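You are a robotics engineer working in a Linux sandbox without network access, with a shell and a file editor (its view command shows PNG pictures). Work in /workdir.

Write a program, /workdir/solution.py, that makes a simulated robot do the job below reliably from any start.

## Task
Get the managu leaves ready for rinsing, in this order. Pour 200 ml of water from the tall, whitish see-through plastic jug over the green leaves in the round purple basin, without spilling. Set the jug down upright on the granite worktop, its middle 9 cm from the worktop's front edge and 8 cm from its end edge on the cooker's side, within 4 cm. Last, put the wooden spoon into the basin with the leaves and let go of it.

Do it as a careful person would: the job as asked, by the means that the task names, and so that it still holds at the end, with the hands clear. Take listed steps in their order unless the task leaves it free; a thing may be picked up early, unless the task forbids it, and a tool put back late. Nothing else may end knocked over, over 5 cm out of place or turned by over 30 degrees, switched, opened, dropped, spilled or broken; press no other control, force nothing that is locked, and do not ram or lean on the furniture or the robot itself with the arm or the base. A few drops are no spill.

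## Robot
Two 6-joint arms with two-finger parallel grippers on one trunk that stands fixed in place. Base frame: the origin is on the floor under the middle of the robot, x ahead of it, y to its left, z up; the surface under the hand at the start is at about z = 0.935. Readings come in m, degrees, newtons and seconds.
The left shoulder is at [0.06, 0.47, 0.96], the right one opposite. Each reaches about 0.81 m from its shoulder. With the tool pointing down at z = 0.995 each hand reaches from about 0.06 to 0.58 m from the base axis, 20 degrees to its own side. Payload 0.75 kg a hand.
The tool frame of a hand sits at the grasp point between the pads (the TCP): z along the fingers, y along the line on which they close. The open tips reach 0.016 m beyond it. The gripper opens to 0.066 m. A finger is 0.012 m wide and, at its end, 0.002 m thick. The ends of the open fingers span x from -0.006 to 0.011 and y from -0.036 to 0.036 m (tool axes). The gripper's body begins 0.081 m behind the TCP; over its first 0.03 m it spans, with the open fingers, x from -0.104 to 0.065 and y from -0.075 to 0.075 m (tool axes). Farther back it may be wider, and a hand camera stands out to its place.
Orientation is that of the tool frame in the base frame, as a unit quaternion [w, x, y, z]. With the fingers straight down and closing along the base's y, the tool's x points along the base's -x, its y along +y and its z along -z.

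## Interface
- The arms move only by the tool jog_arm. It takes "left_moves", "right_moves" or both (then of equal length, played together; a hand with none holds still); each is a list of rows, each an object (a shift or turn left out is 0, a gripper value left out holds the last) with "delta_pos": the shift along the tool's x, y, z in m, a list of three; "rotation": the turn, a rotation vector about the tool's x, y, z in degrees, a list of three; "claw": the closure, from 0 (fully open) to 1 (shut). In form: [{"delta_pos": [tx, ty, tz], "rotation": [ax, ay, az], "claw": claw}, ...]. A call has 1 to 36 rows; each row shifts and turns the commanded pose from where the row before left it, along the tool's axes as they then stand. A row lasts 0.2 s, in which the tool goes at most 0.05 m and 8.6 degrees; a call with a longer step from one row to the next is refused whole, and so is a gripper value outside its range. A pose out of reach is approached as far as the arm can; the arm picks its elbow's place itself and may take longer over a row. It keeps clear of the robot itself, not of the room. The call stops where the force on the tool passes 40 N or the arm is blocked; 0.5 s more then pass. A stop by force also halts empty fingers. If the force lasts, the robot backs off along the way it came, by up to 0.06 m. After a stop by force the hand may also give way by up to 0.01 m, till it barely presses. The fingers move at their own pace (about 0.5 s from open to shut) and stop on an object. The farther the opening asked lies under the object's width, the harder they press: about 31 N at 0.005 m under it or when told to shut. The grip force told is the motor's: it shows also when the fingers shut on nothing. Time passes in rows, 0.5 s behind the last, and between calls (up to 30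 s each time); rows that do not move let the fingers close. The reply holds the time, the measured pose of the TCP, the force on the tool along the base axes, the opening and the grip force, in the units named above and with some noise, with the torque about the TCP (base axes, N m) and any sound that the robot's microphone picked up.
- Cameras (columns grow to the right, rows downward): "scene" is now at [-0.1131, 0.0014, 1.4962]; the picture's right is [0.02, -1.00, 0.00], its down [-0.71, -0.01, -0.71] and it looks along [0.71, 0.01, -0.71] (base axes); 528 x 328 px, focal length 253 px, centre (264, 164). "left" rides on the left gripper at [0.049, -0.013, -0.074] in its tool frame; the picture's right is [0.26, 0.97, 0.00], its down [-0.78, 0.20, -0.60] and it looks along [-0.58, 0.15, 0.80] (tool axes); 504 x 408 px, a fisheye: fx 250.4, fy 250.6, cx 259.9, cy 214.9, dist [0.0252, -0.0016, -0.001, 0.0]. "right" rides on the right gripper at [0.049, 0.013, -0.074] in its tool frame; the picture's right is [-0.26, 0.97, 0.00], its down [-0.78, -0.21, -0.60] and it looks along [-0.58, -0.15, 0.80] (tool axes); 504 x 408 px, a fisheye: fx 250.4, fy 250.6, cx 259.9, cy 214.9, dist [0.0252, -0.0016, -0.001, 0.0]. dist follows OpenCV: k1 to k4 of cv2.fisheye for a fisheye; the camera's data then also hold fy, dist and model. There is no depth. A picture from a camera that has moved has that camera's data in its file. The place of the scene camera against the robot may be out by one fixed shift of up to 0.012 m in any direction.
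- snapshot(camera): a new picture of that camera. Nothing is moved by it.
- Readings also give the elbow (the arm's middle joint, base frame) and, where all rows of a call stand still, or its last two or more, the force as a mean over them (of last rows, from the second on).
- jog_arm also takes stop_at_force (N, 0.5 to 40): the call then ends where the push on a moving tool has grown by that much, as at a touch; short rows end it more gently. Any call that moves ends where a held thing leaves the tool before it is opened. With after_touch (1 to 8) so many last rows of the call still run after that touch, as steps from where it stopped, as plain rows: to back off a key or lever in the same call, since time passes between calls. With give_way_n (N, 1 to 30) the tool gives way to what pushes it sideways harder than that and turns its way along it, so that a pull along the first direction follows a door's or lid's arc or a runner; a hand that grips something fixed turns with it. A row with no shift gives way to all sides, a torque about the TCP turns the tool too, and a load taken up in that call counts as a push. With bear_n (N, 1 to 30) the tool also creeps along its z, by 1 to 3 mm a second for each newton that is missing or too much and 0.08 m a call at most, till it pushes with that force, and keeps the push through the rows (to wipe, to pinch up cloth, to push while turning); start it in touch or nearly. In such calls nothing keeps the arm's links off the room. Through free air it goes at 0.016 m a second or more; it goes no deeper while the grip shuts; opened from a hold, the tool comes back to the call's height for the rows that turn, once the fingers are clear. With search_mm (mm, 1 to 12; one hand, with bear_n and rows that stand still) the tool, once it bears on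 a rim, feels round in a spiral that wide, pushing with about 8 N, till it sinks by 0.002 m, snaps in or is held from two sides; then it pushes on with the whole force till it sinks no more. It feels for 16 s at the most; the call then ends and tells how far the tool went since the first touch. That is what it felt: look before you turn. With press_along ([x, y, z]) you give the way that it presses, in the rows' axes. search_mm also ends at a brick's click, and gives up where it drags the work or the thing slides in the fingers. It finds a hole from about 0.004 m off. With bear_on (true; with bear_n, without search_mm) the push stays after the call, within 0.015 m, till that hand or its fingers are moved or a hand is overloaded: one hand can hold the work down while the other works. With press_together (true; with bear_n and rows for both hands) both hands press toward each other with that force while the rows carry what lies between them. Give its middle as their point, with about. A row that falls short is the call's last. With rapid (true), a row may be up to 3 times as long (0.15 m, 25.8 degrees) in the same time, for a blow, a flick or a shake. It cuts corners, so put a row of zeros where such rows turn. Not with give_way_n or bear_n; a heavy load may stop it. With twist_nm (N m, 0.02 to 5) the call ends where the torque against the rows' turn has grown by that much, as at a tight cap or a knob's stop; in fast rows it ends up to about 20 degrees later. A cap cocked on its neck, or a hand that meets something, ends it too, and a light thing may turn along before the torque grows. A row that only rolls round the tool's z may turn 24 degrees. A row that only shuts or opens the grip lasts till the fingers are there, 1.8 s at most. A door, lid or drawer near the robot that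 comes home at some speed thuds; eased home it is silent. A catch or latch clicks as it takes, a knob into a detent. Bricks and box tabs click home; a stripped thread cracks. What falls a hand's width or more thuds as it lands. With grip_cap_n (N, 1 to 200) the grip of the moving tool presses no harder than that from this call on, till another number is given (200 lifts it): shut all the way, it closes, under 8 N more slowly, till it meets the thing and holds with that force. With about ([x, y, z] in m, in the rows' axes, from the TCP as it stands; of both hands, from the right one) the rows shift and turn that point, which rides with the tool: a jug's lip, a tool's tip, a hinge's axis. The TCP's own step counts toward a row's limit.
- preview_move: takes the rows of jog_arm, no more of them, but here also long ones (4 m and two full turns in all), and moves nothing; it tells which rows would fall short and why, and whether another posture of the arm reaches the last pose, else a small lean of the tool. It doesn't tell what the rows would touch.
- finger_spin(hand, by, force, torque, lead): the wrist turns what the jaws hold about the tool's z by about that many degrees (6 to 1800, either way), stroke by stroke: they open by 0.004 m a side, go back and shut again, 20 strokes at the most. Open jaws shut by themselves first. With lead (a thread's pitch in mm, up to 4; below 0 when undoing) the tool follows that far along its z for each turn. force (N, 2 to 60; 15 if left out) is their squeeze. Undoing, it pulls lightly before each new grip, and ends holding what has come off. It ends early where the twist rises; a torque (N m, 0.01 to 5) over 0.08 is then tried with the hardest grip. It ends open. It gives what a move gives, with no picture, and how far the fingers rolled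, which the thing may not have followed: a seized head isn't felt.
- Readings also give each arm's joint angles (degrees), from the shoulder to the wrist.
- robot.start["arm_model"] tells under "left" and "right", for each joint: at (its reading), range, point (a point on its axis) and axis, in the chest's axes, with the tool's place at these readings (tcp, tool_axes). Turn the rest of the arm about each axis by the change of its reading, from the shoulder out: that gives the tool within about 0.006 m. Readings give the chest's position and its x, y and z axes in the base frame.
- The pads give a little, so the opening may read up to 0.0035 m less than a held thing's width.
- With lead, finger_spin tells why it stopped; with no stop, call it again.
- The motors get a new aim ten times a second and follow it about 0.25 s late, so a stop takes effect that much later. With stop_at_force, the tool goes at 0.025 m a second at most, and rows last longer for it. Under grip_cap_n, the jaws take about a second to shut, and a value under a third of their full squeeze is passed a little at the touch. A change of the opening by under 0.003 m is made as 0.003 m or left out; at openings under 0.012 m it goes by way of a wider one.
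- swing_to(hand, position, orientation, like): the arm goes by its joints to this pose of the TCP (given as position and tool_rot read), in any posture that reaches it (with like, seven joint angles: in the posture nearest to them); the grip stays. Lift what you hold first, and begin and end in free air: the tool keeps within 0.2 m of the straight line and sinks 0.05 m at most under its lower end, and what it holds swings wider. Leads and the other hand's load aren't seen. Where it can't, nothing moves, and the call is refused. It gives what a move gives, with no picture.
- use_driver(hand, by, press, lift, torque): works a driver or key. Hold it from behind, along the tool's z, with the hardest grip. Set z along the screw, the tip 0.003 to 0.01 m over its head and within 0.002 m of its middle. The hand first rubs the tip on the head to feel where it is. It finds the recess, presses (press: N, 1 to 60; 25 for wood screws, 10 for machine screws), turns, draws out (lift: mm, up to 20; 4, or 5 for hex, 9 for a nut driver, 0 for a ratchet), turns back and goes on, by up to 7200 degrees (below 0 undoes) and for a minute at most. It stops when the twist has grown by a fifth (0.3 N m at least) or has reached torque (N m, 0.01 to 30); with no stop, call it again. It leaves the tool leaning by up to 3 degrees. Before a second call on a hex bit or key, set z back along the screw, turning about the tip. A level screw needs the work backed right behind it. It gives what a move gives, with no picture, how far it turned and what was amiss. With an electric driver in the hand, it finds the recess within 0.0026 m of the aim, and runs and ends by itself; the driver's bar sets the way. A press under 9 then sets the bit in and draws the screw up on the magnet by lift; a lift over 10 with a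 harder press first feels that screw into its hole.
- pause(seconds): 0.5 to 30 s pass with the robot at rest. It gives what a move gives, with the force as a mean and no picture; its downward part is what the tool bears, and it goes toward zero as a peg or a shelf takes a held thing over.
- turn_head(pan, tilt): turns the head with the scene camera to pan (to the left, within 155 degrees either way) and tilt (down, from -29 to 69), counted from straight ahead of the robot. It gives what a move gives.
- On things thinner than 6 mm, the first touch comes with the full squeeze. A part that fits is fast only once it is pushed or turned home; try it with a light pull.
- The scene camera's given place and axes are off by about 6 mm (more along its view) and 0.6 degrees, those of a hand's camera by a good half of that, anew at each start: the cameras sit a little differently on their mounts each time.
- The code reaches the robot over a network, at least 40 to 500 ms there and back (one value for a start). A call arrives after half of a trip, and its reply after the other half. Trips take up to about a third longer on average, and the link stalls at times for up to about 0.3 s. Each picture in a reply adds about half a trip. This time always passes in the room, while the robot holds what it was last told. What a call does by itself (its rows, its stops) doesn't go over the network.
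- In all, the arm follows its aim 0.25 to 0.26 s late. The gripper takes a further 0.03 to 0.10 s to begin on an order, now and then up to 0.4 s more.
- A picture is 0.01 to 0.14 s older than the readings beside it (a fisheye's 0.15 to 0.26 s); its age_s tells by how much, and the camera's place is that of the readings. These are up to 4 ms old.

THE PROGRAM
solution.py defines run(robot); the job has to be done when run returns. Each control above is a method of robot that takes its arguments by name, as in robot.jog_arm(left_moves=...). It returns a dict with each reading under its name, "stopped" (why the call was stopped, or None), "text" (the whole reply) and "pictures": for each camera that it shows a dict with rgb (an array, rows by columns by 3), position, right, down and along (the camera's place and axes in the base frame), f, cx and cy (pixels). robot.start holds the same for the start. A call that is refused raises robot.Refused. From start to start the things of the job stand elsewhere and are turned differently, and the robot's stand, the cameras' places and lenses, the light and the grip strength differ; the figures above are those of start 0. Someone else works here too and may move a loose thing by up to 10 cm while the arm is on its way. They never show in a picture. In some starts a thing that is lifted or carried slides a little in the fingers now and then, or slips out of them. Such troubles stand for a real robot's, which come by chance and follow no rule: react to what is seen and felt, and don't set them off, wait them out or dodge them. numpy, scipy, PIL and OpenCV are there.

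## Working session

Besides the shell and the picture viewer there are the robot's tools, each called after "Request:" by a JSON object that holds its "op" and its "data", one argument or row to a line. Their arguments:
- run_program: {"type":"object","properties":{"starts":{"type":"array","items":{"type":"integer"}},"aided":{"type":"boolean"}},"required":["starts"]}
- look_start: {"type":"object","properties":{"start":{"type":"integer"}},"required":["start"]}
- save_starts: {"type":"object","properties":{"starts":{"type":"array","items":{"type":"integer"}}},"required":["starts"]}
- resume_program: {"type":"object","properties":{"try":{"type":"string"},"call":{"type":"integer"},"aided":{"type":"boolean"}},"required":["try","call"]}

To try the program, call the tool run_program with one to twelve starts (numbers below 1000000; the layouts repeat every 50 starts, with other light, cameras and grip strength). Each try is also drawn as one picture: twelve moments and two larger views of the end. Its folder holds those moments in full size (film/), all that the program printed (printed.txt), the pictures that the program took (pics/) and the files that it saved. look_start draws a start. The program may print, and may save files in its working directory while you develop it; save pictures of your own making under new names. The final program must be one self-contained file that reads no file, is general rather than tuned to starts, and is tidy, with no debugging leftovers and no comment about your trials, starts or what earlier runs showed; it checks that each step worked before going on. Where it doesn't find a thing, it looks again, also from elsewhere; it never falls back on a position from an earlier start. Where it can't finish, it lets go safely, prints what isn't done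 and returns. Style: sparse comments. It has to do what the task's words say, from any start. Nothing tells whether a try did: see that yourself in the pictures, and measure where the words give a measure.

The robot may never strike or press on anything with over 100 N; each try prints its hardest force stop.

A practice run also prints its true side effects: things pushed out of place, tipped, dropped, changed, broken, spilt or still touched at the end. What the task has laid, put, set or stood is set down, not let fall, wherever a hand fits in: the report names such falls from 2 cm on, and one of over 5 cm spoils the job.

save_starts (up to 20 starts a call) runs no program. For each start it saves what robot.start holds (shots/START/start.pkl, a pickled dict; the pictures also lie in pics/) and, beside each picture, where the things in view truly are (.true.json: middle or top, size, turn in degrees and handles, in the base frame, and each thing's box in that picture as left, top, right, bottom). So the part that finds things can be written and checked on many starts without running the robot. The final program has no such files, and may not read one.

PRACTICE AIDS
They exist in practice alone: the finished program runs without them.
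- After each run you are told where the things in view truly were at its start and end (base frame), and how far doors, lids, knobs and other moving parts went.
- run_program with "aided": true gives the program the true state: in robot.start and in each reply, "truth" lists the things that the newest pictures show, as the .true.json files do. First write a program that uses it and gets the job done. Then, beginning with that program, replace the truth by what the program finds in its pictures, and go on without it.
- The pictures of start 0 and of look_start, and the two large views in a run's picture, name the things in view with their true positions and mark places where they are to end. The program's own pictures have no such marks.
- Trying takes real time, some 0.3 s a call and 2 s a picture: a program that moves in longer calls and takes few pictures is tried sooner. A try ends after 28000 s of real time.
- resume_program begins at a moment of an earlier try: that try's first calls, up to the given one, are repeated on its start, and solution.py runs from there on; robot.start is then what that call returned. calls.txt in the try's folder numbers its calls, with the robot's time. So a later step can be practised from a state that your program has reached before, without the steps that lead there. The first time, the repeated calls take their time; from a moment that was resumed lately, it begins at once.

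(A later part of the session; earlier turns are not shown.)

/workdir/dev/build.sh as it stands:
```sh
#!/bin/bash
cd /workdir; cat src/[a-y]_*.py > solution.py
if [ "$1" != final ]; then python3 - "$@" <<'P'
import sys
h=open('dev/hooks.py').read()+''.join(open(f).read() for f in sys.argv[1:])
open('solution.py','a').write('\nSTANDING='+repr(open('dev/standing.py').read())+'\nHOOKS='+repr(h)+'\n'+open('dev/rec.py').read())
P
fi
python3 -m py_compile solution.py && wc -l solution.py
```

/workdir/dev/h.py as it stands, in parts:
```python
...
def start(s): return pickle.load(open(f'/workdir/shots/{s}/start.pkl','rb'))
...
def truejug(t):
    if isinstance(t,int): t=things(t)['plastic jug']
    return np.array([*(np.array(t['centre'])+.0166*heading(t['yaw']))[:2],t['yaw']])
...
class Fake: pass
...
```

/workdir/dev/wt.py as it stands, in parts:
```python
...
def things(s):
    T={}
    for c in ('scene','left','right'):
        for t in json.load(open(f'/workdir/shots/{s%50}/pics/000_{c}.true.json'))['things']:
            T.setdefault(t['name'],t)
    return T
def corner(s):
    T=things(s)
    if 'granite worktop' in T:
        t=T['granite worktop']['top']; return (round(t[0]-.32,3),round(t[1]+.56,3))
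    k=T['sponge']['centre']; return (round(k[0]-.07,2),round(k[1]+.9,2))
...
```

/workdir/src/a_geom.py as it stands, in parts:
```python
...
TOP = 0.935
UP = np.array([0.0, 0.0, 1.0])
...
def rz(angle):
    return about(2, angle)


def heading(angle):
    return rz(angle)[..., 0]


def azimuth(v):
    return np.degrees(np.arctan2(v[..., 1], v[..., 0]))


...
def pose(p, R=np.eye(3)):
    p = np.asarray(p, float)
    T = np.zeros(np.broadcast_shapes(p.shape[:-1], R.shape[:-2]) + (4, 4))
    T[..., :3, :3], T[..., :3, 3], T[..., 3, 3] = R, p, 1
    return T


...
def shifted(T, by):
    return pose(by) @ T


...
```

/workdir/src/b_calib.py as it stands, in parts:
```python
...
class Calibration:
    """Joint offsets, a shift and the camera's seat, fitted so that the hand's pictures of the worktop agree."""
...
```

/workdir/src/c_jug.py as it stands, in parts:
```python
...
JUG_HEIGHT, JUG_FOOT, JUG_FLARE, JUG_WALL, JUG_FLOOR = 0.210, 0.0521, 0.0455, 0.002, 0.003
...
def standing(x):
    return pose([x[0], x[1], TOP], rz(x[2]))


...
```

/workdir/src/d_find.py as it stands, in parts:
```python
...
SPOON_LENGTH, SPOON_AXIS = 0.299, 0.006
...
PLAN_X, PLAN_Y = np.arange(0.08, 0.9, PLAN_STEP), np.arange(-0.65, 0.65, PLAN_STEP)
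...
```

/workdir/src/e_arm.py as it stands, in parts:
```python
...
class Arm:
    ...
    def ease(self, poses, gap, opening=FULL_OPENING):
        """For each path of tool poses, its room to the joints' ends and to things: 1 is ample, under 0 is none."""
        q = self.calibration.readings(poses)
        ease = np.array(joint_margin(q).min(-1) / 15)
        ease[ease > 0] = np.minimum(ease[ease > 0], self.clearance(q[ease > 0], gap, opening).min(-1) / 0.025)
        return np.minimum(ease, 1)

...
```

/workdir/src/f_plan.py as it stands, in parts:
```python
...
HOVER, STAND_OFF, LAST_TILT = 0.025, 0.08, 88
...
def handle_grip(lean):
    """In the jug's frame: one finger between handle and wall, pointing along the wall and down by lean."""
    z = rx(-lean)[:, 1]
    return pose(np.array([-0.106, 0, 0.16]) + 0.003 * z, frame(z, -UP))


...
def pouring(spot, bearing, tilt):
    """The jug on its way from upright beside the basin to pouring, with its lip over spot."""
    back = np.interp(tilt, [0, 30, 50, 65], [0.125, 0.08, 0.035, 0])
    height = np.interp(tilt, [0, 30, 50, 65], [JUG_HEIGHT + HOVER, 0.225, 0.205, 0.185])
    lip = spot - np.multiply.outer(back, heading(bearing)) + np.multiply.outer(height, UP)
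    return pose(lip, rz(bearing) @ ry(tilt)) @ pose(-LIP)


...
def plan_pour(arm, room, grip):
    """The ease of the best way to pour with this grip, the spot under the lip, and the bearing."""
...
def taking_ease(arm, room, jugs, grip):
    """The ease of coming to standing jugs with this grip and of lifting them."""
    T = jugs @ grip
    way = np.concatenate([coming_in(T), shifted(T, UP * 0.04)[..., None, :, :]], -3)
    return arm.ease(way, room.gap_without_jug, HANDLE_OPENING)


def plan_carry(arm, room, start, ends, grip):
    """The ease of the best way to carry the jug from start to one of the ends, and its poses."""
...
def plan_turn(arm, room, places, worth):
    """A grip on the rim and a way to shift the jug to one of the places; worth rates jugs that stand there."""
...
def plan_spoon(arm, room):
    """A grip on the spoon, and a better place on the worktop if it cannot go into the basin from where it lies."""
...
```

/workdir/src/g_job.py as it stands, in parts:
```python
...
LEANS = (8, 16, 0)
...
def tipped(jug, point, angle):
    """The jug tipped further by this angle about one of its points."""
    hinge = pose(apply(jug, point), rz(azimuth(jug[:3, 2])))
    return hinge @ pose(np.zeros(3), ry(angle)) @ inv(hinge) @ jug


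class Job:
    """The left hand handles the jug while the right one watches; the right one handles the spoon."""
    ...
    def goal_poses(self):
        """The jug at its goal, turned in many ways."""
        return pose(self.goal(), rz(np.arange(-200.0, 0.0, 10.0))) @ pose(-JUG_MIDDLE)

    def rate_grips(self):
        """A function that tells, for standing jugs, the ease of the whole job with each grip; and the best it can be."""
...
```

```bash
cd /workdir; cat src/f_plan.py
```

```text
# ---------------------------------------------------------------- planning

JUG_POINTS = np.concatenate([ring(jug_radius(z), z, np.arange(0, 360, 20.0)) for z in np.arange(0, 0.2, 0.035)]
                            + [rim_points(np.arange(0, 360, 20.0)), handle_line(8) - [0.006, 0, 0]])
SPOON_POINTS = grid(np.linspace(-0.15, 0.15, 9), [0], [-0.008])
HANDLE_OPENING, RIM_OPENING, SPOON_OPENING = 0.038, 0.036, 0.032
HOVER, STAND_OFF, LAST_TILT = 0.025, 0.08, 88


def backed(T, by):
    return T @ pose(np.multiply.outer(by, -UP))


def coming_in(T, by=STAND_OFF):
    """The poses on the last stretch to each pose T."""
    return backed(T[..., None, :, :], np.array([by, by / 2, 0]))


def handle_grip(lean):
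    """In the jug's frame: one finger between handle and wall, pointing along the wall and down by lean."""
    z = rx(-lean)[:, 1]
    return pose(np.array([-0.106, 0, 0.16]) + 0.003 * z, frame(z, -UP))


def rim_grip(angle, lean, flip):
    depth = JUG_HEIGHT - 0.012
    wall = pose(ring(jug_radius(depth) - JUG_WALL / 2, depth, 0.0)[0], ry(np.degrees(JUG_FLARE)))
    return pose(np.zeros(3), rz(angle)) @ wall @ pose(np.zeros(3), rx(180 + lean) @ rz(90 + flip))


def spoon_grips():
    """Grips across the spoon's handle, in its frame, with the tips at the worktop, and how well each is liked."""
    along, lean, roll, flip = grid(np.arange(-0.125, 0.04, 0.02), range(-50, 51, 10), (0, -15, 15), (0, 180)).T
    R = rx(roll) @ ry(180 - lean) @ rz(flip)
    tips = np.stack([along, 0 * along, 0.004 * np.abs(np.sin(np.radians(lean))) - SPOON_AXIS], -1)
    return pose(tips - 0.016 * R[..., 2], R), 1 - (lean / 120) ** 2 - 6 * (along - 0.02) ** 2 - np.abs(roll) / 60


def pouring(spot, bearing, tilt):
    """The jug on its way from upright beside the basin to pouring, with its lip over spot."""
    back = np.interp(tilt, [0, 30, 50, 65], [0.125, 0.08, 0.035, 0])
    height = np.interp(tilt, [0, 30, 50, 65], [JUG_HEIGHT + HOVER, 0.225, 0.205, 0.185])
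    lip = spot - np.multiply.outer(back, heading(bearing)) + np.multiply.outer(height, UP)
    return pose(lip, rz(bearing) @ ry(tilt)) @ pose(-LIP)


def lying(basin, bearing, roll):
    """The spoon with its bowl on the leaves and its handle on the basin's rim."""
    run, rise = 0.19, BASIN_HEIGHT - LEAVES_HEIGHT
    R = rz(bearing) @ ry(np.degrees(np.arctan2(rise, run))) @ rx(roll)
    rim = basin - (BASIN_RIM - 0.01) * heading(bearing) + (BASIN_HEIGHT + SPOON_AXIS) * UP
    return pose(rim + (np.hypot(run, rise) + 0.015 - SPOON_LENGTH / 2) * R[..., 0], R)


def jug_ease(room, jugs):
    points = apply(jugs, JUG_POINTS)
    return np.minimum(room.basin_gap(points), room.kitchen_gap(points)).min((-1, -2)) / 0.02


def plan_pour(arm, room, grip):
    """The ease of the best way to pour with this grip, the spot under the lip, and the bearing."""
    best = (-9, None, None)
    for bearing, short, aside in itertools.product(range(-140, -59, 8), (0.035, 0.06), (0, 0.02, 0.04)):
        spot = room.basin - short * heading(bearing) - aside * heading(bearing + 90)
        jugs = pouring(spot, bearing, np.linspace(0, LAST_TILT, 12))
        ease = min(arm.ease(jugs @ grip, room.gap_without_jug, 0.02), jug_ease(room, jugs))
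        ease *= 1 - abs(bearing + 100) / 300 - 6 * (short - 0.035 + aside)
        best = max(best, (ease, spot, bearing), key=lambda plan: plan[0])
    return best


def taking_ease(arm, room, jugs, grip):
    """The ease of coming to standing jugs with this grip and of lifting them."""
    T = jugs @ grip
    way = np.concatenate([coming_in(T), shifted(T, UP * 0.04)[..., None, :, :]], -3)
    return arm.ease(way, room.gap_without_jug, HANDLE_OPENING)


def plan_carry(arm, room, start, ends, grip):
    """The ease of the best way to carry the jug from start to one of the ends, and its poses."""
    t = np.linspace(0, 1, 17)[:, None]
    paths, costs = [], []
    for end, swerve, rise in itertools.product(ends, (0, 0.05), (0, 0.04, 0.08, 0.12)):
        outward = unit(((start[:3, 3] + end[:3, 3]) / 2 - room.basin) * [1, 1, 0])
        line = start[:3, 3] + t * (end - start)[:3, 3] + np.sin(np.pi * t) * (swerve * outward + rise * UP)
        turn = rotvec(end[:3, :3] @ start[:3, :3].T)
        paths.append(pose(line, rot(t * turn) @ start[:3, :3]))
        costs.append(swerve + 2.5 * rise + 0.001 * abs(turn[2]))
    paths = np.array(paths)
    ease = np.minimum(arm.ease(paths @ grip, room.gap_without_jug, 0.02), jug_ease(room, paths))
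    best = np.argmax(ease - costs * np.abs(ease))
    at_start = min(arm.ease(start[None] @ grip, room.gap_without_jug, 0.02), jug_ease(room, start[None]))
    return ease[best] - min(at_start - 0.2, 0), paths[best]


def plan_turn(arm, room, places, worth):
    """A grip on the rim and a way to shift the jug to one of the places; worth rates jugs that stand there."""
    yaw = azimuth(room.jug[:3, 0])
    choices = grid(range(len(places)), np.arange(-190, 191, 10))
    t = np.linspace(0, 1, 13)
    lines = room.jug[:3, 3] + t[:, None] * (places[choices[:, 0].astype(int), None] - room.jug[:3, 3])
    paths = pose(lines + HOVER * UP, rz(yaw + t * choices[:, 1:]))
    spare = max(1 - jug_ease(room, room.jug[None]), 0)
    value = np.minimum(worth(shifted(paths[:, -1], -HOVER * UP)), jug_ease(room, paths) + spare)
    value -= np.abs(choices[:, 1]) / 600 + np.linalg.norm(lines[:, -1] - lines[:, 0], axis=1) / 2
    angle, lean, flip = grid([a for a in range(45, 316, 15) if abs(a - 180) > 20], range(-45, 46, 15), (0, 180)).T
    grips = rim_grip(angle, lean, flip)
    fit = np.minimum(arm.ease(coming_in(room.jug @ grips, 0.06), room.gap, None), 1 - (lean / 70) ** 2)
    grips, fit = grips[fit > 0.2], fit[fit > 0.2]
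    best = (0, None, None)
    for k in np.argsort(-value)[:60]:
        if value[k] <= best[0] or not len(grips):
            break
        way = np.concatenate([paths[k] @ grips[:, None], coming_in(shifted(paths[k, -1], -HOVER * UP) @ grips, 0.06)], 1)
        ease = value[k] * np.maximum(np.minimum(arm.ease(way, room.gap_without_jug, 0.02), fit), 0) ** 0.5
        best = max(best, (ease.max(), grips[np.argmax(ease)], paths[k]), key=lambda plan: plan[0])
    return best


def laying_ease(arm, room, grips):
    """For each grip on the spoon, the ease of the best way to lay it into the basin, and the spoon's pose there."""
    bearing, roll = grid(range(0, 360, 12), (0, -18, 18, -36, 36)).T
    spoons = lying(room.basin, bearing, roll)
    T = spoons @ grips[:, None]
    way = np.stack([T, backed(T, 0.05), shifted(T, UP * 0.035)], 2)
    handle_end = apply(spoons, heading(180) * SPOON_LENGTH / 2)
    ease = np.minimum(room.kitchen_gap(handle_end), room.jug_gap(handle_end)) / 0.03
    ease = np.minimum(arm.ease(way, room.gap_at_spoon, SPOON_OPENING), ease) * (1 - (roll / 60) ** 2)
    return ease.max(1), spoons[np.argmax(ease, 1)]


def picking_ease(arm, room, spoon, grips):
    T = spoon @ grips
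    return arm.ease(np.stack([T, backed(T, 0.06), shifted(T, UP * 0.03)], -3), room.gap_at_spoon, SPOON_OPENING)


def plan_spoon(arm, room):
    """A grip on the spoon, and a better place on the worktop if it cannot go into the basin from where it lies."""
    grips, liking = spoon_grips()
    picking = picking_ease(arm, room, room.spoon, grips) * liking
    laying = laying_ease(arm, room, grips)[0] * liking
    direct = np.minimum(picking, laying) + 0.1 * np.maximum(picking, laying) * (np.minimum(picking, laying) > 0)
    best = (direct.max() + 0.2, grips[np.argmax(direct)], None)
    if direct.max() < 0.5:
        first, second = np.argsort(-picking)[:80], np.argsort(-laying)[:60]
        for x, y, turn in grid(np.arange(0.14, 0.23, 0.04), np.arange(-0.09, 0.1, 0.03), (-30, -15, 0, 15, 30, 180)):
            spoon = pose([room.corner[0] + x, room.spoon[1, 3] + y, TOP + SPOON_AXIS], rz(turn))
            if room.gap_at_spoon(apply(spoon, SPOON_POINTS)).min() > 0.025:
                there = np.minimum(picking[first], picking_ease(arm, room, spoon, grips[first]))
                onward = np.minimum(laying[second], picking_ease(arm, room, spoon, grips[second]) * liking[second])
                best = max(best, (min(there.max(), onward.max()), grips[first[np.argmax(there)]], spoon), key=lambda plan: plan[0])
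    return best[1:] if best[0] > 0.25 else (None, None)
```

```bash
cd /workdir; sed -n 1,300p src/g_job.py
```

```text
# ---------------------------------------------------------------- the job

WATER = 200.0
GOAL = np.array([0.09, -0.08, 0.0])
LEANS = (8, 16, 0)
ATTEMPTS = 5


def eyes_round(middle, radii, heights, bearings=range(0, 360, 30)):
    radius, height, bearing = grid(radii, heights, bearings).T
    return middle + ring(radius, height, bearing)


def apart(a, b):
    return np.linalg.norm((a - b)[:2])


def tipped(jug, point, angle):
    """The jug tipped further by this angle about one of its points."""
    hinge = pose(apply(jug, point), rz(azimuth(jug[:3, 2])))
    return hinge @ pose(np.zeros(3), ry(angle)) @ inv(hinge) @ jug


class Job:
    """The left hand handles the jug while the right one watches; the right one handles the spoon."""

    def __init__(self, robot):
        self.robot, self.room = robot, Room()
        self.left, self.right = Arm(robot, "left", self.room), Arm(robot, "right", self.room)
        self.left.partner, self.right.partner = self.right, self.left
        self.scene_error = np.zeros(3)
        self.jug_grip = self.spoon_grip = None
        self.full, self.poured = None, 0.0
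        self.jug_measured = self.at_jug = self.at_spoon = False

    # ---- looking

    def scene(self, find, what):
        """What find makes of the scene camera's picture; the head is turned until it makes something of it."""
        for head in (None, (18, 48), (-18, 48), (0, 34), (0, 45)):
            if head:
                self.robot.turn_head(pan=head[0], tilt=head[1])
            found = find(View(self.robot.snapshot(camera="scene")["pictures"]["scene"]))
            if found is not None:
                return found
        raise Trouble(f"{what} is not in sight")

    def search(self, find, what, arm, near):
        """As scene; if that fails, a hand looks from above."""
        try:
            return self.scene(find, what)
        except Trouble:
            for view in arm.survey(near, eyes_round(near, (0.05, 0.15, 0.25), (0.34, 0.42)), 4):
                found = find(view)
                if found is not None:
                    return found
            raise

    def see_basin(self, view=None):
        """Note where the basin is, and tell how far it has moved; a hand's picture corrects the scene camera."""
        room = self.room
        seen = self.scene(find_basin, "the basin")
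        close = view and find_basin(view)
        if close is not None and apart(close, seen) < 0.05:
            self.scene_error = seen - close
        before, room.basin = room.basin, seen - self.scene_error
        return apart(before, room.basin)

    def check_basin(self):
        before = self.room.basin
        if self.see_basin() > 0.015:
            raise Trouble("the basin was moved")
        self.room.basin = before

    def look_round(self):
        """Rough places of the things from the scene camera, then both hands' calibration and the exact corner."""
        def find(view):
            found = find_basin(view), spot_jug(view), find_corner([view])
            return None if any(thing is None for thing in found) else found

        left, room = self.left, self.room
        room.basin, place, room.corner = self.scene(find, "the basin, the jug or the worktop's edge")
        room.jug, room.jug_doubt = pose(place), 0.03
        beside = np.array([room.corner[0] + 0.16, room.basin[1] - 0.24, TOP])
        list(self.right.survey(beside, eyes_round(beside, (0.05, 0.15), (0.24, 0.32)), 5))
        self.measure_jug(6)
        corner = find_corner(left.calibration.views)
        for _ in range(3):
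            if corner is not None and abs(corner[0] - room.corner[0]) < 0.06:
                room.corner = corner
            edges = room.corner + [[0, 0, 0], [0.15, 0, 0], [0, -0.2, 0], [-0.04, 0.06, 0]]
            left.watch(edges, eyes_round(room.corner + [0.01, -0.01, 0], [0.01], (0.33, 0.37), (0, 180)))
            corner = find_corner([left.look(calibrate=True)])
            if corner is not None and apart(corner, room.corner) < 0.025:
                room.corner = corner
                return
        raise Trouble("the worktop's corner is not in sight")

    def measure_jug(self, count=3):
        """The left camera measures the standing jug, and the right one is set to watch it."""
        left, room = self.left, self.room
        views, watched = [], None
        for _ in range(6):
            place, room.jug_doubt = room.jug[:3, 3], 0.08
            if watched is None or apart(watched, place) > 0.04:
                self.watch_jug(room.jug)
                watched = place
            views += left.survey(place + 0.12 * UP, eyes_round(place, (0.08, 0.16, 0.24), (0.32, 0.37, 0.42)), count)
            jug, count = find_jug(views, place)
            if jug is None:
                left.travel(left.home)
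                room.jug = pose(self.search(spot_jug, "the jug", left, room.corner + [0.18, -0.1, 0]))
                continue
            room.jug = jug
            if count == 0:
                seen = self.see_standing(0.07)
                if seen is not None:
                    self.right.calibration.align(seen[:3, 3], jug[:3, 3])
                    room.jug_doubt, self.jug_measured = 0.0, True
                    return
                watched, count = None, 1
        raise Trouble("the jug does not stand in sight")

    def watch_jug(self, jug):
        eyes = eyes_round(jug[:3, 3], (0.32, 0.38, 0.44), (0.28, 0.34, 0.4), range(-140, -69, 10))
        self.right.watch(apply(jug, JUG_POINTS[::3] * [1.3, 1.3, 1.15]), eyes)

    def see_standing(self, within):
        """The standing jug as the right camera sees it, or None if it is not within that distance of its known place."""
        view = self.right.look()
        place = spot_jug(view, self.room.jug[:3, 3], within)
        if place is not None:
            jug, shares = fit_standing([view], pose(place, self.room.jug[:3, :3]))
            return jug if shares[0] > 0.35 else None

    def check_jug(self):
        jug = self.see_standing(0.015)
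        if jug is None or apart(jug[:3, 3], self.room.jug[:3, 3]) > 0.007:
            raise Trouble("the jug is not where it was")

    @property
    def held(self):
        return self.left.tool @ inv(self.jug_grip)

    def note_held(self, jug):
        self.jug_grip, self.room.jug = inv(jug) @ self.left.tool, jug

    def see_held(self):
        """Note how the jug now sits in the hand; tells whether it was seen."""
        self.check_hold()
        for jug, share in find_held(self.right.look(), self.held):
            if share > 0.62:
                self.note_held(jug)
                return True
        return False

    def check_hold(self):
        if not 0.007 < self.left.opening < 0.026:
            raise Trouble("the jug's handle is not between the fingers")

    # ---- taking the jug

    def goal(self):
        goal = self.room.corner + GOAL
        return goal + unit(goal - self.room.basin) * np.clip(0.225 - apart(goal, self.room.basin), 0, 0.02)

    def goal_poses(self):
        """The jug at its goal, turned in many ways."""
        return pose(self.goal(), rz(np.arange(-200.0, 0.0, 10.0))) @ pose(-JUG_MIDDLE)

    def rate_grips(self):
        """A function that tells, for standing jugs, the ease of the whole job with each grip; and the best it can be."""
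        left, room = self.left, self.room
        grips = [handle_grip(lean) for lean in LEANS]
        onward = [taking_ease(left, room, self.goal_poses(), grip).max() for grip in grips]
        if self.poured < WATER - 10:
            onward = np.minimum(onward, [plan_pour(left, room, grip)[0] for grip in grips])
        return lambda jugs: np.array([np.minimum(taking_ease(left, room, jugs, g), e) for g, e in zip(grips, onward)]), max(onward)

    def close_in(self, take, opening, stand_off):
        """Bring the left hand to this grip on the standing jug, and shut it."""
        left = self.left
        left.grip(opening)
        left.travel(left.calibration.readings(backed(take, stand_off)), check=self.check_jug)
        left.settle(backed(take, stand_off), 0.003)
        self.at_jug, self.jug_measured = True, False
        left.move(backed(take, 0.038), step=0.012)
        left.settle(backed(take, 0.038))
        self.check_jug()
        left.move(take, step=0.01)
        left.settle(take, 0.002, 2)
        left.grip(0)

    def leave_jug(self):
        left = self.left
        left.grip(0.034)
        self.jug_grip = None
        for _ in range(2):
            left.move(backed(left.tool, 0.04), step=0.012)
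        self.at_jug = False
        left.grip(FULL_OPENING)

    def turn_jug(self, rate):
        """Take the jug by its rim and stand it so that its handle can be taken."""
        left, room = self.left, self.room
        here, goal = room.jug[:3, 3] * [1, 1, 0] + TOP * UP, self.goal()
        places = np.array([here, (here + goal) / 2, goal, goal + [0.06, 0, 0], goal + [0.12, 0, 0]])
        places = places[np.all((places - room.corner)[:, :2] * [1, -1] > 0.062, 1)]
        ease, grip, path = plan_turn(left, room, places, lambda jugs: rate(jugs).max(0))
        if ease < 0.1:
            raise Trouble("the jug cannot be turned to the hand")
        self.close_in(room.jug @ grip, RIM_OPENING, 0.06)
        grip = inv(room.jug) @ left.tool
        left.move(path[0] @ grip, step=0.006)
        try:
            left.move(*(path[1:] @ grip), step=0.012, turn=4)
        finally:
            room.jug = left.tool @ inv(grip)
            left.move(shifted(left.tool, (TOP - 0.002 - room.jug[2, 3]) * UP), step=0.005, rest=2)
            room.jug[2, 3] = TOP
        self.leave_jug()

    def take_jug(self):
        """Hold the jug by its handle, a little above the worktop."""
        left, room = self.left, self.room
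        for turns in range(3):
            if not self.jug_measured:
                self.measure_jug()
            self.see_basin(self.right.look())
            rate, top = self.rate_grips()
            ease = rate(room.jug[None])[:, 0]
            if ease.max() > (0.55, 0.3, -99)[turns] * top:
                break
            self.turn_jug(rate)
        if ease.max() < 0.05:
            raise Trouble("the jug's handle is out of reach")
        self.close_in(room.jug @ handle_grip(LEANS[np.argmax(ease * [1, 0.9, 0.9])]), HANDLE_OPENING, STAND_OFF)
        self.check_hold()
        self.jug_grip = inv(room.jug) @ left.tool
        left.move(shifted(left.tool, (HOVER + 0.015) * UP), step=0.006, rest=3)
        if not self.see_held():
            raise Trouble("the jug does not show in the hand")

    def carry(self, ends):
        ease, path = plan_carry(self.left, self.room, self.held, ends, self.jug_grip)
        if ease < 0.05:
            raise Trouble("there is no free way for the jug")
        self.left.move(*(path[1:] @ self.jug_grip), step=0.012, turn=3, rest=2)
        self.room.jug = self.held
        return path[-1]

    # ---- pouring

    def tip(self, spot, bearing, to, **pace):
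        """Tip the jug along its way, from the tilt that it has to this one."""
        now = tilt_of(self.held)
        self.left.move(*(pouring(spot, bearing, np.linspace(now, to, 2 + int(abs(to - now) / 5))[1:]) @ self.jug_grip), **pace)

    def tip_back(self):
        """End the flow by raising the spout."""
        back = np.linspace(0, min(50 - tilt_of(self.held), 0), 7)[1:]
        self.left.move(*(tipped(self.held, JUG_FOOT * heading(0), a) @ self.jug_grip for a in back), step=0.015, turn=3, rest=5)
        self.room.jug = self.held

    def see_water(self, volumes):
        """The millilitres in the tilted jug."""
        self.check_hold()
        for _ in range(3):
            view = self.right.look()
            for jug, _ in find_held(view, self.held):
                jug, volume, share = read_water(view, jug, volumes[volumes > 0])
                if share > 0.68:
                    self.note_held(jug)
                    return volume
            self.robot.pause(seconds=1)
        raise Trouble("the water in the jug cannot be seen")

    def gauge_water(self, spot, bearing):
        """Tip the jug nearly as far as it keeps its water, and tell how much that is."""
        readings, volumes, tilt = [], np.arange(10, 650, 12), 65
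        for _ in range(8):
            self.tip(spot, bearing, tilt, step=0.008, turn=1.5, rest=8)
            self.check_basin()
            volume = self.see_water(volumes)
            if tilt_of(self.held) > 62:
                readings.append(volume)
                volumes = volume + np.arange(-60, 61, 10)
            if len(readings) >= 4 and np.ptp(readings[-4:]) < 30:
                return np.mean(readings[-4:])
            onset = tilt_to_keep(volume)
            tilt = max(min((tilt_of(self.held) + onset) / 2, onset - 2), 65)
        raise Trouble("the water in the jug cannot be measured")

    def pour(self):
        left, room = self.left, self.room
        if self.jug_grip is None:
            self.take_jug()
        self.see_basin()
```

```bash
cd /workdir; sed -n 300,510p src/g_job.py; cat dev/rec.py dev/hooks.py; cat dev/feas.py; cat dev/h.py
```

```text
        self.see_basin()
        ease, spot, bearing = plan_pour(left, room, self.jug_grip)
        if ease < 0.05:
            raise Trouble("the basin is out of reach")
        jugs = pouring(spot, bearing, np.array([65.0, 75.0, 85.0]))
        eyes = eyes_round(apply(jugs[0], LIP), (0.14, 0.17, 0.2), (0.16, 0.19), bearing + np.arange(-16, 17, 8))
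        mouth = apply(jugs, rim_points(np.arange(0, 360, 20.0))).reshape(-1, 3)
        self.right.watch(mouth, eyes, left.body(left.calibration.readings(jugs @ self.jug_grip)))
        self.carry(pouring(spot, bearing, np.array([tilt_of(self.held) * (tilt_of(self.held) > 20)])))
        for tilt in (20, 38, 52):
            if tilt > tilt_of(self.held):
                self.check_basin()
                self.tip(spot, bearing, tilt, step=0.012, turn=2.5, rest=4)
                self.see_held()
        volume = self.gauge_water(spot, bearing)
        self.full = self.full or volume
        for _ in range(30):
            self.poured = self.full - volume
            if self.poured > WATER - 4:
                return self.tip_back()
            self.check_basin()
            portion = min(0.6 * (WATER - self.poured) + 3, 45)
            turn = tilt_to_keep(volume - portion) - tilt_to_keep(max(capacity(self.held) - 15, volume))
            if tilt_of(self.held) > LAST_TILT:
                break
            left.move(tipped(self.held, LIP, np.clip(turn, 0.15, 2.5)) @ self.jug_grip, step=0.004, turn=0.4, rest=18)
            volume = self.see_water(volume + np.arange(-100, 21, 10))
        raise Trouble("no more water comes out of the jug")

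    # ---- setting the jug down

    def set_jug_down(self):
        left, room = self.left, self.room
        self.see_basin()
        goals = self.goal_poses()
        ease = taking_ease(left, room, goals, self.jug_grip)
        goal = shifted(self.carry(shifted(goals[ease > min(0.8, ease.max() - 0.1)], HOVER * UP)), -HOVER * UP)
        self.watch_jug(goal)
        for height in (0.016, 0.01, -0.001):
            if not self.see_held():
                raise Trouble("the jug does not show in the hand")
            goal[:3, :3] = rz(azimuth(self.held[:3, 0]))
            left.move(shifted(goal, height * UP) @ self.jug_grip, step=0.004, turn=1, rest=3)
        self.see_held()
        if self.held[2, 3] > TOP + 0.008:
            left.move(shifted(left.tool, (TOP - self.held[2, 3]) * UP), step=0.004, rest=3)
        room.jug = goal
        self.leave_jug()

    def jug_in_place(self):
        if not self.jug_measured:
            self.measure_jug()
        return apart(apply(self.room.jug, JUG_MIDDLE), self.goal()) < 0.02

    def place_jug(self):
        if self.jug_grip is None and not self.jug_in_place():
            self.take_jug()
        if self.jug_grip is not None:
            self.set_jug_down()
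        if not self.jug_in_place():
            raise Trouble("the jug does not stand at its place")
        self.left.travel(self.left.home)

    # ---- the spoon

    def measure_spoon(self):
        right, room = self.right, self.room
        room.spoon = self.search(find_spoon, "the spoon", right, room.basin + [0, -0.22, 0])
        right.grip(FULL_OPENING)
        right.watch(room.basin + ring(BASIN_RIM, BASIN_HEIGHT, np.arange(0, 360, 30.0)),
                    eyes_round(room.basin, (0.2, 0.28), (0.3, 0.36)))
        self.see_basin(right.look(calibrate=True))
        middle = room.spoon[:3, 3]
        views = list(right.survey(middle, eyes_round(middle, (0.05, 0.12), (0.22, 0.3)), 2))
        right.watch(apply(room.spoon, SPOON_POINTS), eyes_round(middle, (0.01, 0.08, 0.15), (0.24, 0.3)))
        views.append(right.look(calibrate=True))
        spoon = find_spoon(views[-1])
        if spoon is None:
            raise Trouble("the spoon is not where it was")
        room.spoon = spoon
        room.map_free(views)

    def spoon_clearance(self, q):
        """With the spoon in the hand, which is to stay over the worktop."""
        right, room = self.right, self.room
        points = apply(right.calibration.tool(q) @ inv(self.spoon_grip), SPOON_POINTS)
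        gap = np.minimum(room.gap_at_spoon(points), points[..., 2] - TOP).min(-1)
        return np.min([gap, points[..., 0].mean(-1) - room.corner[0], right.clearance(q, room.gap_at_spoon, 0.015)], 0)

    def low_clearance(self, q):
        return self.right.clearance(q, self.room.gap_at_spoon, SPOON_OPENING)

    def holds_spoon(self):
        return 0.005 < self.right.opening < 0.02

    def take_spoon(self, grip):
        right, room = self.right, self.room
        right.grip(SPOON_OPENING)
        right.travel(right.calibration.readings(backed(room.spoon @ grip, 0.06)), self.low_clearance)
        self.at_spoon = True
        for before in (0.05, 0.02):
            right.settle(backed(room.spoon @ grip, before), 0.002)
            spoon = find_spoon(right.look(), room.spoon)
            if spoon is None:
                raise Trouble("the spoon is not where it was")
            room.spoon = spoon
        take = room.spoon @ grip
        right.move(shifted(take, -0.003 * UP), step=0.005, rest=2)
        right.grip(0)
        right.move(shifted(take, 0.03 * UP), step=0.008, rest=1)
        if not self.holds_spoon():
            raise Trouble("the fingers missed the spoon")
        self.spoon_grip = grip

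    def lay_spoon(self, spoon):
        right = self.right
        there = spoon @ self.spoon_grip
        right.travel(right.calibration.readings(shifted(there, 0.035 * UP)), self.spoon_clearance, step=0.02, turn=5)
        right.settle(shifted(there, 0.02 * UP), 0.002)
        self.check_basin()
        if not self.holds_spoon():
            raise Trouble("the spoon slipped out of the fingers")
        right.move(shifted(there, -0.003 * UP), step=0.005, rest=3)
        self.leave_spoon()

    def leave_spoon(self):
        right = self.right
        right.grip(0.026)
        self.spoon_grip = None
        right.move(backed(right.tool, 0.05), step=0.01)
        self.at_spoon = False
        right.travel(right.home, self.low_clearance)

    def spoon_in_basin(self):
        return self.scene(lambda view: find_spoon(view) is None and wood_in_basin(view, self.room.basin) > 4e-4, "the basin")

    def put_spoon_in(self):
        right, room = self.right, self.room
        if self.spoon_grip is None:
            right.travel(right.home)
        for _ in range(4):
            if self.spoon_grip is None:
                if self.spoon_in_basin():
                    return
                self.measure_spoon()
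                grip, better = plan_spoon(right, room)
                if grip is None:
                    raise Trouble("the spoon is out of reach")
                self.take_spoon(grip)
            else:
                better = None
            self.see_basin()
            ease, spoons = laying_ease(right, room, self.spoon_grip[None])
            self.lay_spoon(better if better is not None else spoons[0] if ease[0] > 0.05 else room.spoon)
        raise Trouble("the spoon does not stay in the basin")

    # ---- when a step fails

    def recover(self):
        """End any flow, and draw back a hand that holds nothing."""
        if self.jug_grip is not None:
            self.left.grip(0)
            if 0.007 < self.left.opening < 0.026:
                self.tip_back()
            else:
                self.room.jug = pose(self.held[:3, 3] * [1, 1, 0] + TOP * UP)
                self.leave_jug()
        elif self.at_jug:
            self.leave_jug()
        self.jug_measured = False
        if self.at_spoon and (self.spoon_grip is None or not self.holds_spoon()):
            self.leave_spoon()

    def let_go(self):
        """Put down what is still held."""
        if self.jug_grip is not None:
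            self.set_jug_down()
        if self.spoon_grip is not None:
            self.lay_spoon(self.room.spoon)


def run(robot):
    job = Job(robot)

    def attempt(step, times):
        for _ in range(times):
            try:
                step()
                return True
            except (Trouble, robot.Refused) as trouble:
                print(f"Setback: {trouble}.")
                if step != job.recover:
                    attempt(job.recover, 2)
        return False

    steps = [(job.look_round, "find the things"), (job.pour, "pour 200 ml of water over the leaves"),
             (job.place_jug, "set the jug down at its place"), (job.put_spoon_in, "put the spoon into the basin")]
    for k, (step, _) in enumerate(steps):
        if not attempt(step, ATTEMPTS):
            attempt(job.let_go, 3)
            print(f"Not done: {'; '.join(name for _, name in steps[k:])}. About {job.poured:.0f} ml were poured.")
            return
    print(f"Done: about {job.poured:.0f} ml poured, the jug at its place, the spoon in the basin.")


# ======== dev only
import pickle, time, traceback
np.set_printoptions(precision=3, suppress=True, linewidth=200)
class Rec:
    def __init__(s, robot):
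        s.r=robot; s.start=robot.start; s.Refused=robot.Refused; s.log=[('start',{},robot.start)]; s.clock=0; s.truth={}; s.see(robot.start)
    def see(s,d):
        s.clock=d.get('clock',s.clock)
        for t in d.get('truth',[]) or []: s.truth[t['name']]=t
        if d.get('stopped'): say('STOPPED',d['stopped'])
        for k in d:
            if 'sound' in k or 'hear' in k or 'out of reach' in k: say('NOTE',k,d[k])
    def __getattr__(s,name):
        def f(**kw):
            d=getattr(s.r,name)(**kw); s.log.append((name,kw,d)); s.see(d); return d
        return f
REC=None
NOTES=[]
def say(*a):
    print('[%d %.0f]'%(len(REC.log)-1,REC.clock) if REC else '',*[('%.3f'%x if isinstance(x,float) else x) for x in a],flush=True)
def jp(T):
    return None if T is None else '(%.4f %.4f %.4f y%.1f t%.1f)'%(*T[:3,3],azimuth(T[:3,0]) if T[2,2]>.7 else azimuth(T[:3,2]),tilt_of(T))
def tj():
    t=REC.truth.get('plastic jug')
    if not t: return ''
    if t['tilt']<10: return 'true(%.3f %.3f %.3f y%d t%d)'%(*(np.array(t['centre'])+.0166*heading(t['yaw']))[:2],t['foot_top_z'][0],t['yaw'],t['tilt'])
    return 'true(y%d t%d)'%(t['yaw'],t['tilt'])
def plain(x):
    if isinstance(x,View): return ('view',x.index if hasattr(x,'index') else None,x.T.copy(),x.seen)
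    if isinstance(x,(list,tuple)): return [plain(y) for y in x]
    return x if isinstance(x,(np.ndarray,float,int,str,np.number)) else None
def keep(name,r,a): NOTES.append((len(REC.log)-1,name,plain(r),plain(a)))
_vi=View.__init__
def _vinit(s,d):
    _vi(s,d); s.index=len(REC.log)-1
View.__init__=_vinit
def hook(name,show,cls=None):
    f=getattr(cls,name) if cls else globals()[name]
    def g(*a,**k):
        r=f(*a,**k)
        keep(name,r,a)
        m=show(r,*a)
        if m is not None: say(name,m)
        return r
    setattr(cls,name,g) if cls else globals().__setitem__(name,g)
exec(HOOKS)
_run=run
def run(robot):
    global REC
    REC=Rec(robot); t0=time.process_time()
    try: _run(REC)
    except Exception: traceback.print_exc(limit=-4); print(traceback.format_exc().splitlines()[-1])
    finally:
        say('end cpu',time.process_time()-t0)
        if type(robot).__name__!='Replay': pickle.dump(REC.log,open('log.pkl','wb')); pickle.dump(NOTES,open('notes.pkl','wb'))
exec(STANDING)
QUIET=lambda r,*a:None
def _fj(r,views,near):
    if r[0] is None: return 'None'
    try: w=read_standing_water([v for v in views if evidence(v,r[0],round_edges)>0],r[0])
    except Exception: w=None
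    return f'{jp(r[0])} need{r[1]} {tj()} water {w and round(w)}' if r[1]==0 or abs(wrap(azimuth(r[0][:3,0])-REC.truth.get('plastic jug',{}).get('yaw',0)))>5 else None
hook('find_jug',_fj)
hook('find_corner',QUIET)
hook('find_basin',lambda r,v:'None' if r is None and v.dist is None else None)
hook('find_spoon',QUIET)
hook('fit_standing',QUIET)
hook('fit_held',QUIET)
hook('read_water',lambda r,*a:f'low share {r[2]:.2f} V {r[1]:.0f}' if r[2]<=.68 else None)
WL=[]
hook('see_water',lambda r,j,*a:WL.append('%.1f:%.0f'%(tilt_of(j.held),r)),Job)
hook('see_held',lambda r,j:None if r else f'not seen {jp(j.held)}',Job)
hook('tip_back',lambda r,j:(f'full {j.full and round(j.full)} poured {j.poured:.0f} '+' '.join(WL),WL.clear())[0],Job)
hook('wood_in_basin',lambda r,*a:f'{r*1e4:.1f} cm2')
hook('plan_turn',lambda r,*a:f'{r[0]:.2f} {jp(r[2][-1]) if r[0] else None}')
hook('plan_carry',lambda r,*a:f'{r[0]:.2f} rise {r[1][8,2,3]-(r[1][0,2,3]+r[1][-1,2,3])/2:.2f}' if r[0]<.5 or r[1][8,2,3]-(r[1][0,2,3]+r[1][-1,2,3])/2>.01 else None)
hook('plan_spoon',lambda r,*a:f'{None if r[0] is None else r[0][:3,2:].T.ravel()[:4]} {jp(r[1])}')
hook('look_round',lambda r,j:f'corner {j.room.corner[:2]} L {j.left.calibration.x[3:6].round()} R {j.right.calibration.x[[0,3,4,5]].round()}',Job)
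exec(open('/workdir/dev/h.py').read())
class Fake: pass
rng=np.random.default_rng(int(sys.argv[1])); jit=float(sys.argv[2])
for s in range(40):
    r=Fake(); r.start=start(s); room=Room(); T=things(s); t0=time.time()
    L,R=Arm(r,'left',room),Arm(r,'right',room)
    if jit:
        for a in (L,R): a.calibration.x[:6]=rng.normal(size=6)*Calibration.SPREAD[:6]*[0,0,0,1,1,1]
    room.corner=np.array([*corner(s),TOP]); room.basin=np.array([*T['purple basin']['centre'][:2],TOP]); room.jug=standing(truejug(s)); room.jug_doubt=0
    sp=T['wooden spoon']; room.spoon=pose([*sp['centre'][:2],TOP+SPOON_AXIS],rz(sp['yaw']))
    goal=room.corner+[.09,-.08,0]; downs=pose(goal,rz(np.arange(-180,0,10.)))
    P={l:plan_pour(L,room,handle_grip(l)) for l in (16,8,0)}
    D={l:taking_ease(L,room,downs,handle_grip(l)).max() for l in P}
    worth=lambda J:np.max([np.minimum(taking_ease(L,room,J,handle_grip(l)),min(P[l][0],D[l])) for l in P],0)
    w=worth(room.jug[None])[0]; top=max(min(P[l][0],D[l]) for l in P); msg=''
    if w<0.6*top:
        j=room.jug[:3,3]; e,g,path=plan_turn(L,room,np.array([j,(j+goal)/2,goal,goal+[.06,0,0]]),worth)
        msg='TURN %.2f'%e+(' to %d at %s gz %.2f'%(azimuth(path[-1,:3,0]),(path[-1,:2,3]-goal[:2]).round(2),g[2,2]) if e>0 else '')
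    room.jug=standing([*goal[:2],-90]); X,Y=np.meshgrid(PLAN_X,PLAN_Y,indexing='ij'); room.free=np.maximum(np.min([np.hypot(X-room.corner[0]-a,Y-room.corner[1]-b)-.05 for a,b in ((.11,-.78),(.24,-.76),(.07,-.9),(.356,-.49),(.38,-.5),(.45,-.5),(.42,-.35))],0),0); e,g,to=plan_spoon(R,room)
    print(s,'yaw %d'%truejug(s)[2],'w %.2f/%.2f'%(w,top),msg,'| spoon %.2f'%e,g is not None and ('%.2f %d %d'%(g[0,3],np.degrees(np.arcsin(g[0,2])),np.degrees(np.arcsin(g[1,2])))),'' if to is None else 'SHIFT %d'%azimuth(to[:3,0]),'%.0fs'%(time.time()-t0))
import glob,pickle,sys,json,time
sys.path.insert(0,'/workdir/dev')
exec(''.join(open(f).read() for f in sorted(glob.glob('/workdir/src/[a-y]_*.py'))))
from mont import mont
from wt import things,corner
np.set_printoptions(precision=4,suppress=True,linewidth=170)
def start(s): return pickle.load(open(f'/workdir/shots/{s}/start.pkl','rb'))
def tool_of(d,side):
    q=d[side+'_tool_rot']; return pose(d[side+'_position'],Rotation.from_quat([*q[1:],q[0]]).as_matrix())
def calib(d,side): return Calibration(side,tool_of(d,side),View(d['pictures'][side]).told)
def loadview(f):
    d=json.load(open(f[:-4]+'.json')); d['rgb']=cv2.imread(f)[...,::-1].copy(); return View(d)
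def truejug(t):
    if isinstance(t,int): t=things(t)['plastic jug']
    return np.array([*(np.array(t['centre'])+.0166*heading(t['yaw']))[:2],t['yaw']])
def show(v,pts,z=2,half=110,at=None):
    px=[v.project(p) for p in pts]; c=np.concatenate(px).mean(0) if at is None else at
    A=np.array([[z,0,-(c[0]-half)*z],[0,z,-(c[1]-half)*z]],float)
    a=cv2.warpAffine(np.ascontiguousarray(v.rgb[...,::-1]),A,(int(2*half*z),)*2,flags=cv2.INTER_CUBIC)
    for p,col in zip(px,[(0,0,255),(255,0,0),(0,200,0),(0,200,200)]*9):
        for u in np.nan_to_num(p)*z+A[:,2]: cv2.circle(a,(int(u[0]*16),int(u[1]*16)),14,col,-1,cv2.LINE_AA,4)
    return a
def log(run): return pickle.load(open(f'/workdir/runs/{run}/log.pkl','rb'))
class Fake: pass
def rebuild(run,upto=10**9,calibrating=None):
    """arms and views from a log; calibrating: set of call numbers, default first 5 right and 6 left"""
    L=log(run); r=Fake(); r.start=L[0][2]; room=Room(); A={s:Arm(r,s,room) for s in ('left','right')}; A['left'].partner=A['right']; A['right'].partner=A['left']; V={}; n={'left':0,'right':0}
    for i,(name,kw,d) in enumerate(L[:upto+1]):
        if name in('jog_arm','pause'):
            for a in A.values(): a.note(d)
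        if name=='snapshot':
            c=kw['camera']; v=View(d['pictures'][c]); v.truth={t['name']:t for t in d.get('truth',[])}; v.cam=c; v.tools={s:a.q for s,a in A.items()}
            if c!='scene':
                A[c].hooded(v); n[c]+=1
                if (i in calibrating if calibrating else n[c]<=(5 if c=='right' else 6)): A[c].calibration.add(v)
            V[i]=v
    return A,V,L
def jugpose(t):
    return pose(t['centre'],rz(t['yaw'])@ry(t['tilt']))@pose([.0166,0,-.106])
def notes(run):
    """the hooked calls of a run: (call number, name, result, arguments), with the views made again"""
    L=log(run); N=pickle.load(open(f'/workdir/runs/{run}/notes.pkl','rb')); cache={}
    def back(x):
        if isinstance(x,tuple) and x[0]=='view':
            name,kw,d=L[x[1]]; v=View(d['pictures'][kw['camera']]); v.T=x[2]; v.seen=x[3]; v.index=x[1]; v.truth={t['name']:t for t in d.get('truth',[])}; return v
        return [back(y) for y in x] if isinstance(x,list) else x
    return [(i,n,back(r),back(a)) for i,n,r,a in N]
exec(open('/workdir/dev/standing.py').read())
```

```bash
cd /workdir; cat > dev/feas.py <<'E'
exec(open('/workdir/dev/h.py').read())
rng=np.random.default_rng(int(sys.argv[1])); jit=float(sys.argv[2])
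for s in (map(int,sys.argv[3].split(',')) if len(sys.argv)>3 else range(40)):
    r=Fake(); r.start=start(s); job=Job(r); room=job.room; T=things(s); t0=time.time()
    L,R=job.left,job.right
    if jit:
        for a in (L,R): a.calibration.x[:6]=rng.normal(size=6)*Calibration.SPREAD[:6]*[0,0,0,1,1,1]
    room.corner=np.array([*corner(s),TOP]); room.basin=np.array([*T['purple basin']['centre'][:2],TOP]); room.jug=standing(truejug(s)); room.jug_doubt=0
    sp=T['wooden spoon']; room.spoon=pose([*sp['centre'][:2],TOP+SPOON_AXIS],rz(sp['yaw']))
    goal=job.goal(); rate,top=job.rate_grips(); w=rate(room.jug[None])[:,0]; msg='w %.2f/%.2f'%(w.max(),top)
    if w.max()<=.55*top:
        here=room.jug[:3,3]
        places = np.array([here, (here + goal) / 2, goal, goal + [0.06, 0, 0], goal + [0.12, 0, 0]])
        places = places[np.all((places - room.corner)[:, :2] * [1, -1] > 0.062, 1)]
        e,g,path=plan_turn(L,room,places,lambda j:rate(j).max(0))
        msg+=' TURN %.2f'%e
        if e>0: room.jug=shifted(path[-1],-HOVER*UP); w=rate(room.jug[None])[:,0]; msg+=' to %d w %.2f'%(azimuth(room.jug[:3,0]),w.max())
    lean=LEANS[np.argmax(w*[1,.9,.9])]; g=handle_grip(lean)
    e,spot,b=plan_pour(L,room,g); msg+=' lean %d pour %.2f b%d'%(lean,e,b)
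    e,path=plan_carry(L,room,shifted(room.jug,.04*UP),pouring(spot,b,np.array([0.])),g); msg+=' carry %.2f'%e
    goals=job.goal_poses(); ease=taking_ease(L,room,goals,g)
    st=tipped(pouring(spot,b,80.),JUG_FOOT*heading(0),-30)
    e,path=plan_carry(L,room,st,shifted(goals[ease>min(.8,ease.max()-.1)],HOVER*UP),g); msg+=' back %.2f y%d rise %.2f'%(e,azimuth(path[-1,:3,0]),path[8,2,3]-(path[0,2,3]+path[-1,2,3])/2)
    room.jug=shifted(path[-1],-HOVER*UP); X,Y=np.meshgrid(PLAN_X,PLAN_Y,indexing='ij'); room.free=np.maximum(np.min([np.hypot(X-room.corner[0]-a,Y-room.corner[1]-b)-.05 for a,b in ((.11,-.78),(.24,-.76),(.07,-.9),(.356,-.49),(.38,-.5),(.45,-.5),(.42,-.35))],0),0); g,to=plan_spoon(R,room)
    print(s,'yaw %d'%truejug(s)[2],msg,'| spoon',g is not None and ('%.2f %d %d'%(g[0,3],np.degrees(np.arcsin(g[0,2])),np.degrees(np.arcsin(g[1,2])))),'' if to is None else 'SHIFT %d'%azimuth(to[:3,0]),'%.0fs'%(time.time()-t0),flush=True)
E
timeout 560 python3 dev/feas.py 1 1; dev/build.sh
```

```text
0 yaw -86 w 0.79/0.95 lean 8 pour 0.95 b-84 carry 0.85 back 1.00 y-70 rise 0.00 | spoon 0.00 -30 0  5s
1 yaw -176 w 1.00/1.00 lean 0 pour 1.00 b-100 carry 0.13 back 1.00 y-80 rise 0.00 | spoon -0.10 0 0  11s
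2 yaw -11 w -0.78/1.00 TURN 0.91 to -51 w 1.00 lean 8 pour 1.00 b-100 carry 1.00 back 1.00 y-70 rise 0.00 | spoon -0.10 0 0  10s
3 yaw 157 w -6.60/1.00 TURN 0.95 to 157 w 1.00 lean 8 pour 1.00 b-100 carry 0.36 back 1.00 y-100 rise 0.00 | spoon 0.04 0 14  12s
4 yaw 10 w -1.78/0.97 TURN 0.87 to -40 w 0.97 lean 8 pour 0.97 b-92 carry 1.00 back 1.00 y-160 rise 0.00 | spoon 0.02 0 0  7s
5 yaw -19 w 0.72/0.95 lean 16 pour 0.95 b-84 carry 1.00 back 1.00 y-80 rise 0.00 | spoon 0.02 -30 0  3s
6 yaw -89 w 0.80/0.95 lean 8 pour 0.95 b-84 carry 0.92 back 1.00 y-80 rise 0.00 | spoon -0.12 40 0  3s
7 yaw 11 w -6.60/0.85 TURN 0.69 to -39 w 0.85 lean 0 pour 0.85 b-100 carry 1.00 back 1.00 y-80 rise 0.00 | spoon -0.10 -10 0  13s
8 yaw 81 w -6.60/0.95 TURN 0.67 to -179 w 0.95 lean 8 pour 0.95 b-84 carry 0.22 back 1.00 y-80 rise 0.00 | spoon 0.02 0 14 SHIFT -29 3s
9 yaw -124 w 1.00/1.00 lean 8 pour 1.00 b-100 carry 0.04 back 1.00 y-80 rise 0.00 | spoon 0.02 -10 0  9s
10 yaw 9 w -1.04/1.00 TURN 0.90 to -41 w 1.00 lean 8 pour 0.97 b-92 carry 1.00 back 1.00 y-70 rise 0.00 | spoon 0.04 0 0  10s
11 yaw -72 w 0.97/0.97 lean 8 pour 0.97 b-92 carry 1.00 back 1.00 y-80 rise 0.00 | spoon 0.00 -30 0  4s
12 yaw -89 w 0.57/0.95 lean 16 pour 0.92 b-76 carry 0.78 back 1.00 y-80 rise 0.00 | spoon -0.08 -10 0 SHIFT -14 3s
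13 yaw 176 w -6.60/0.97 TURN 0.92 to 176 w 0.97 lean 8 pour 0.97 b-92 carry 0.21 back 1.00 y-70 rise 0.00 | spoon -0.14 40 0  9s
1713 solution.pybash:  3766 Killed                     timeout 560 python3 dev/feas.py 1 1
```

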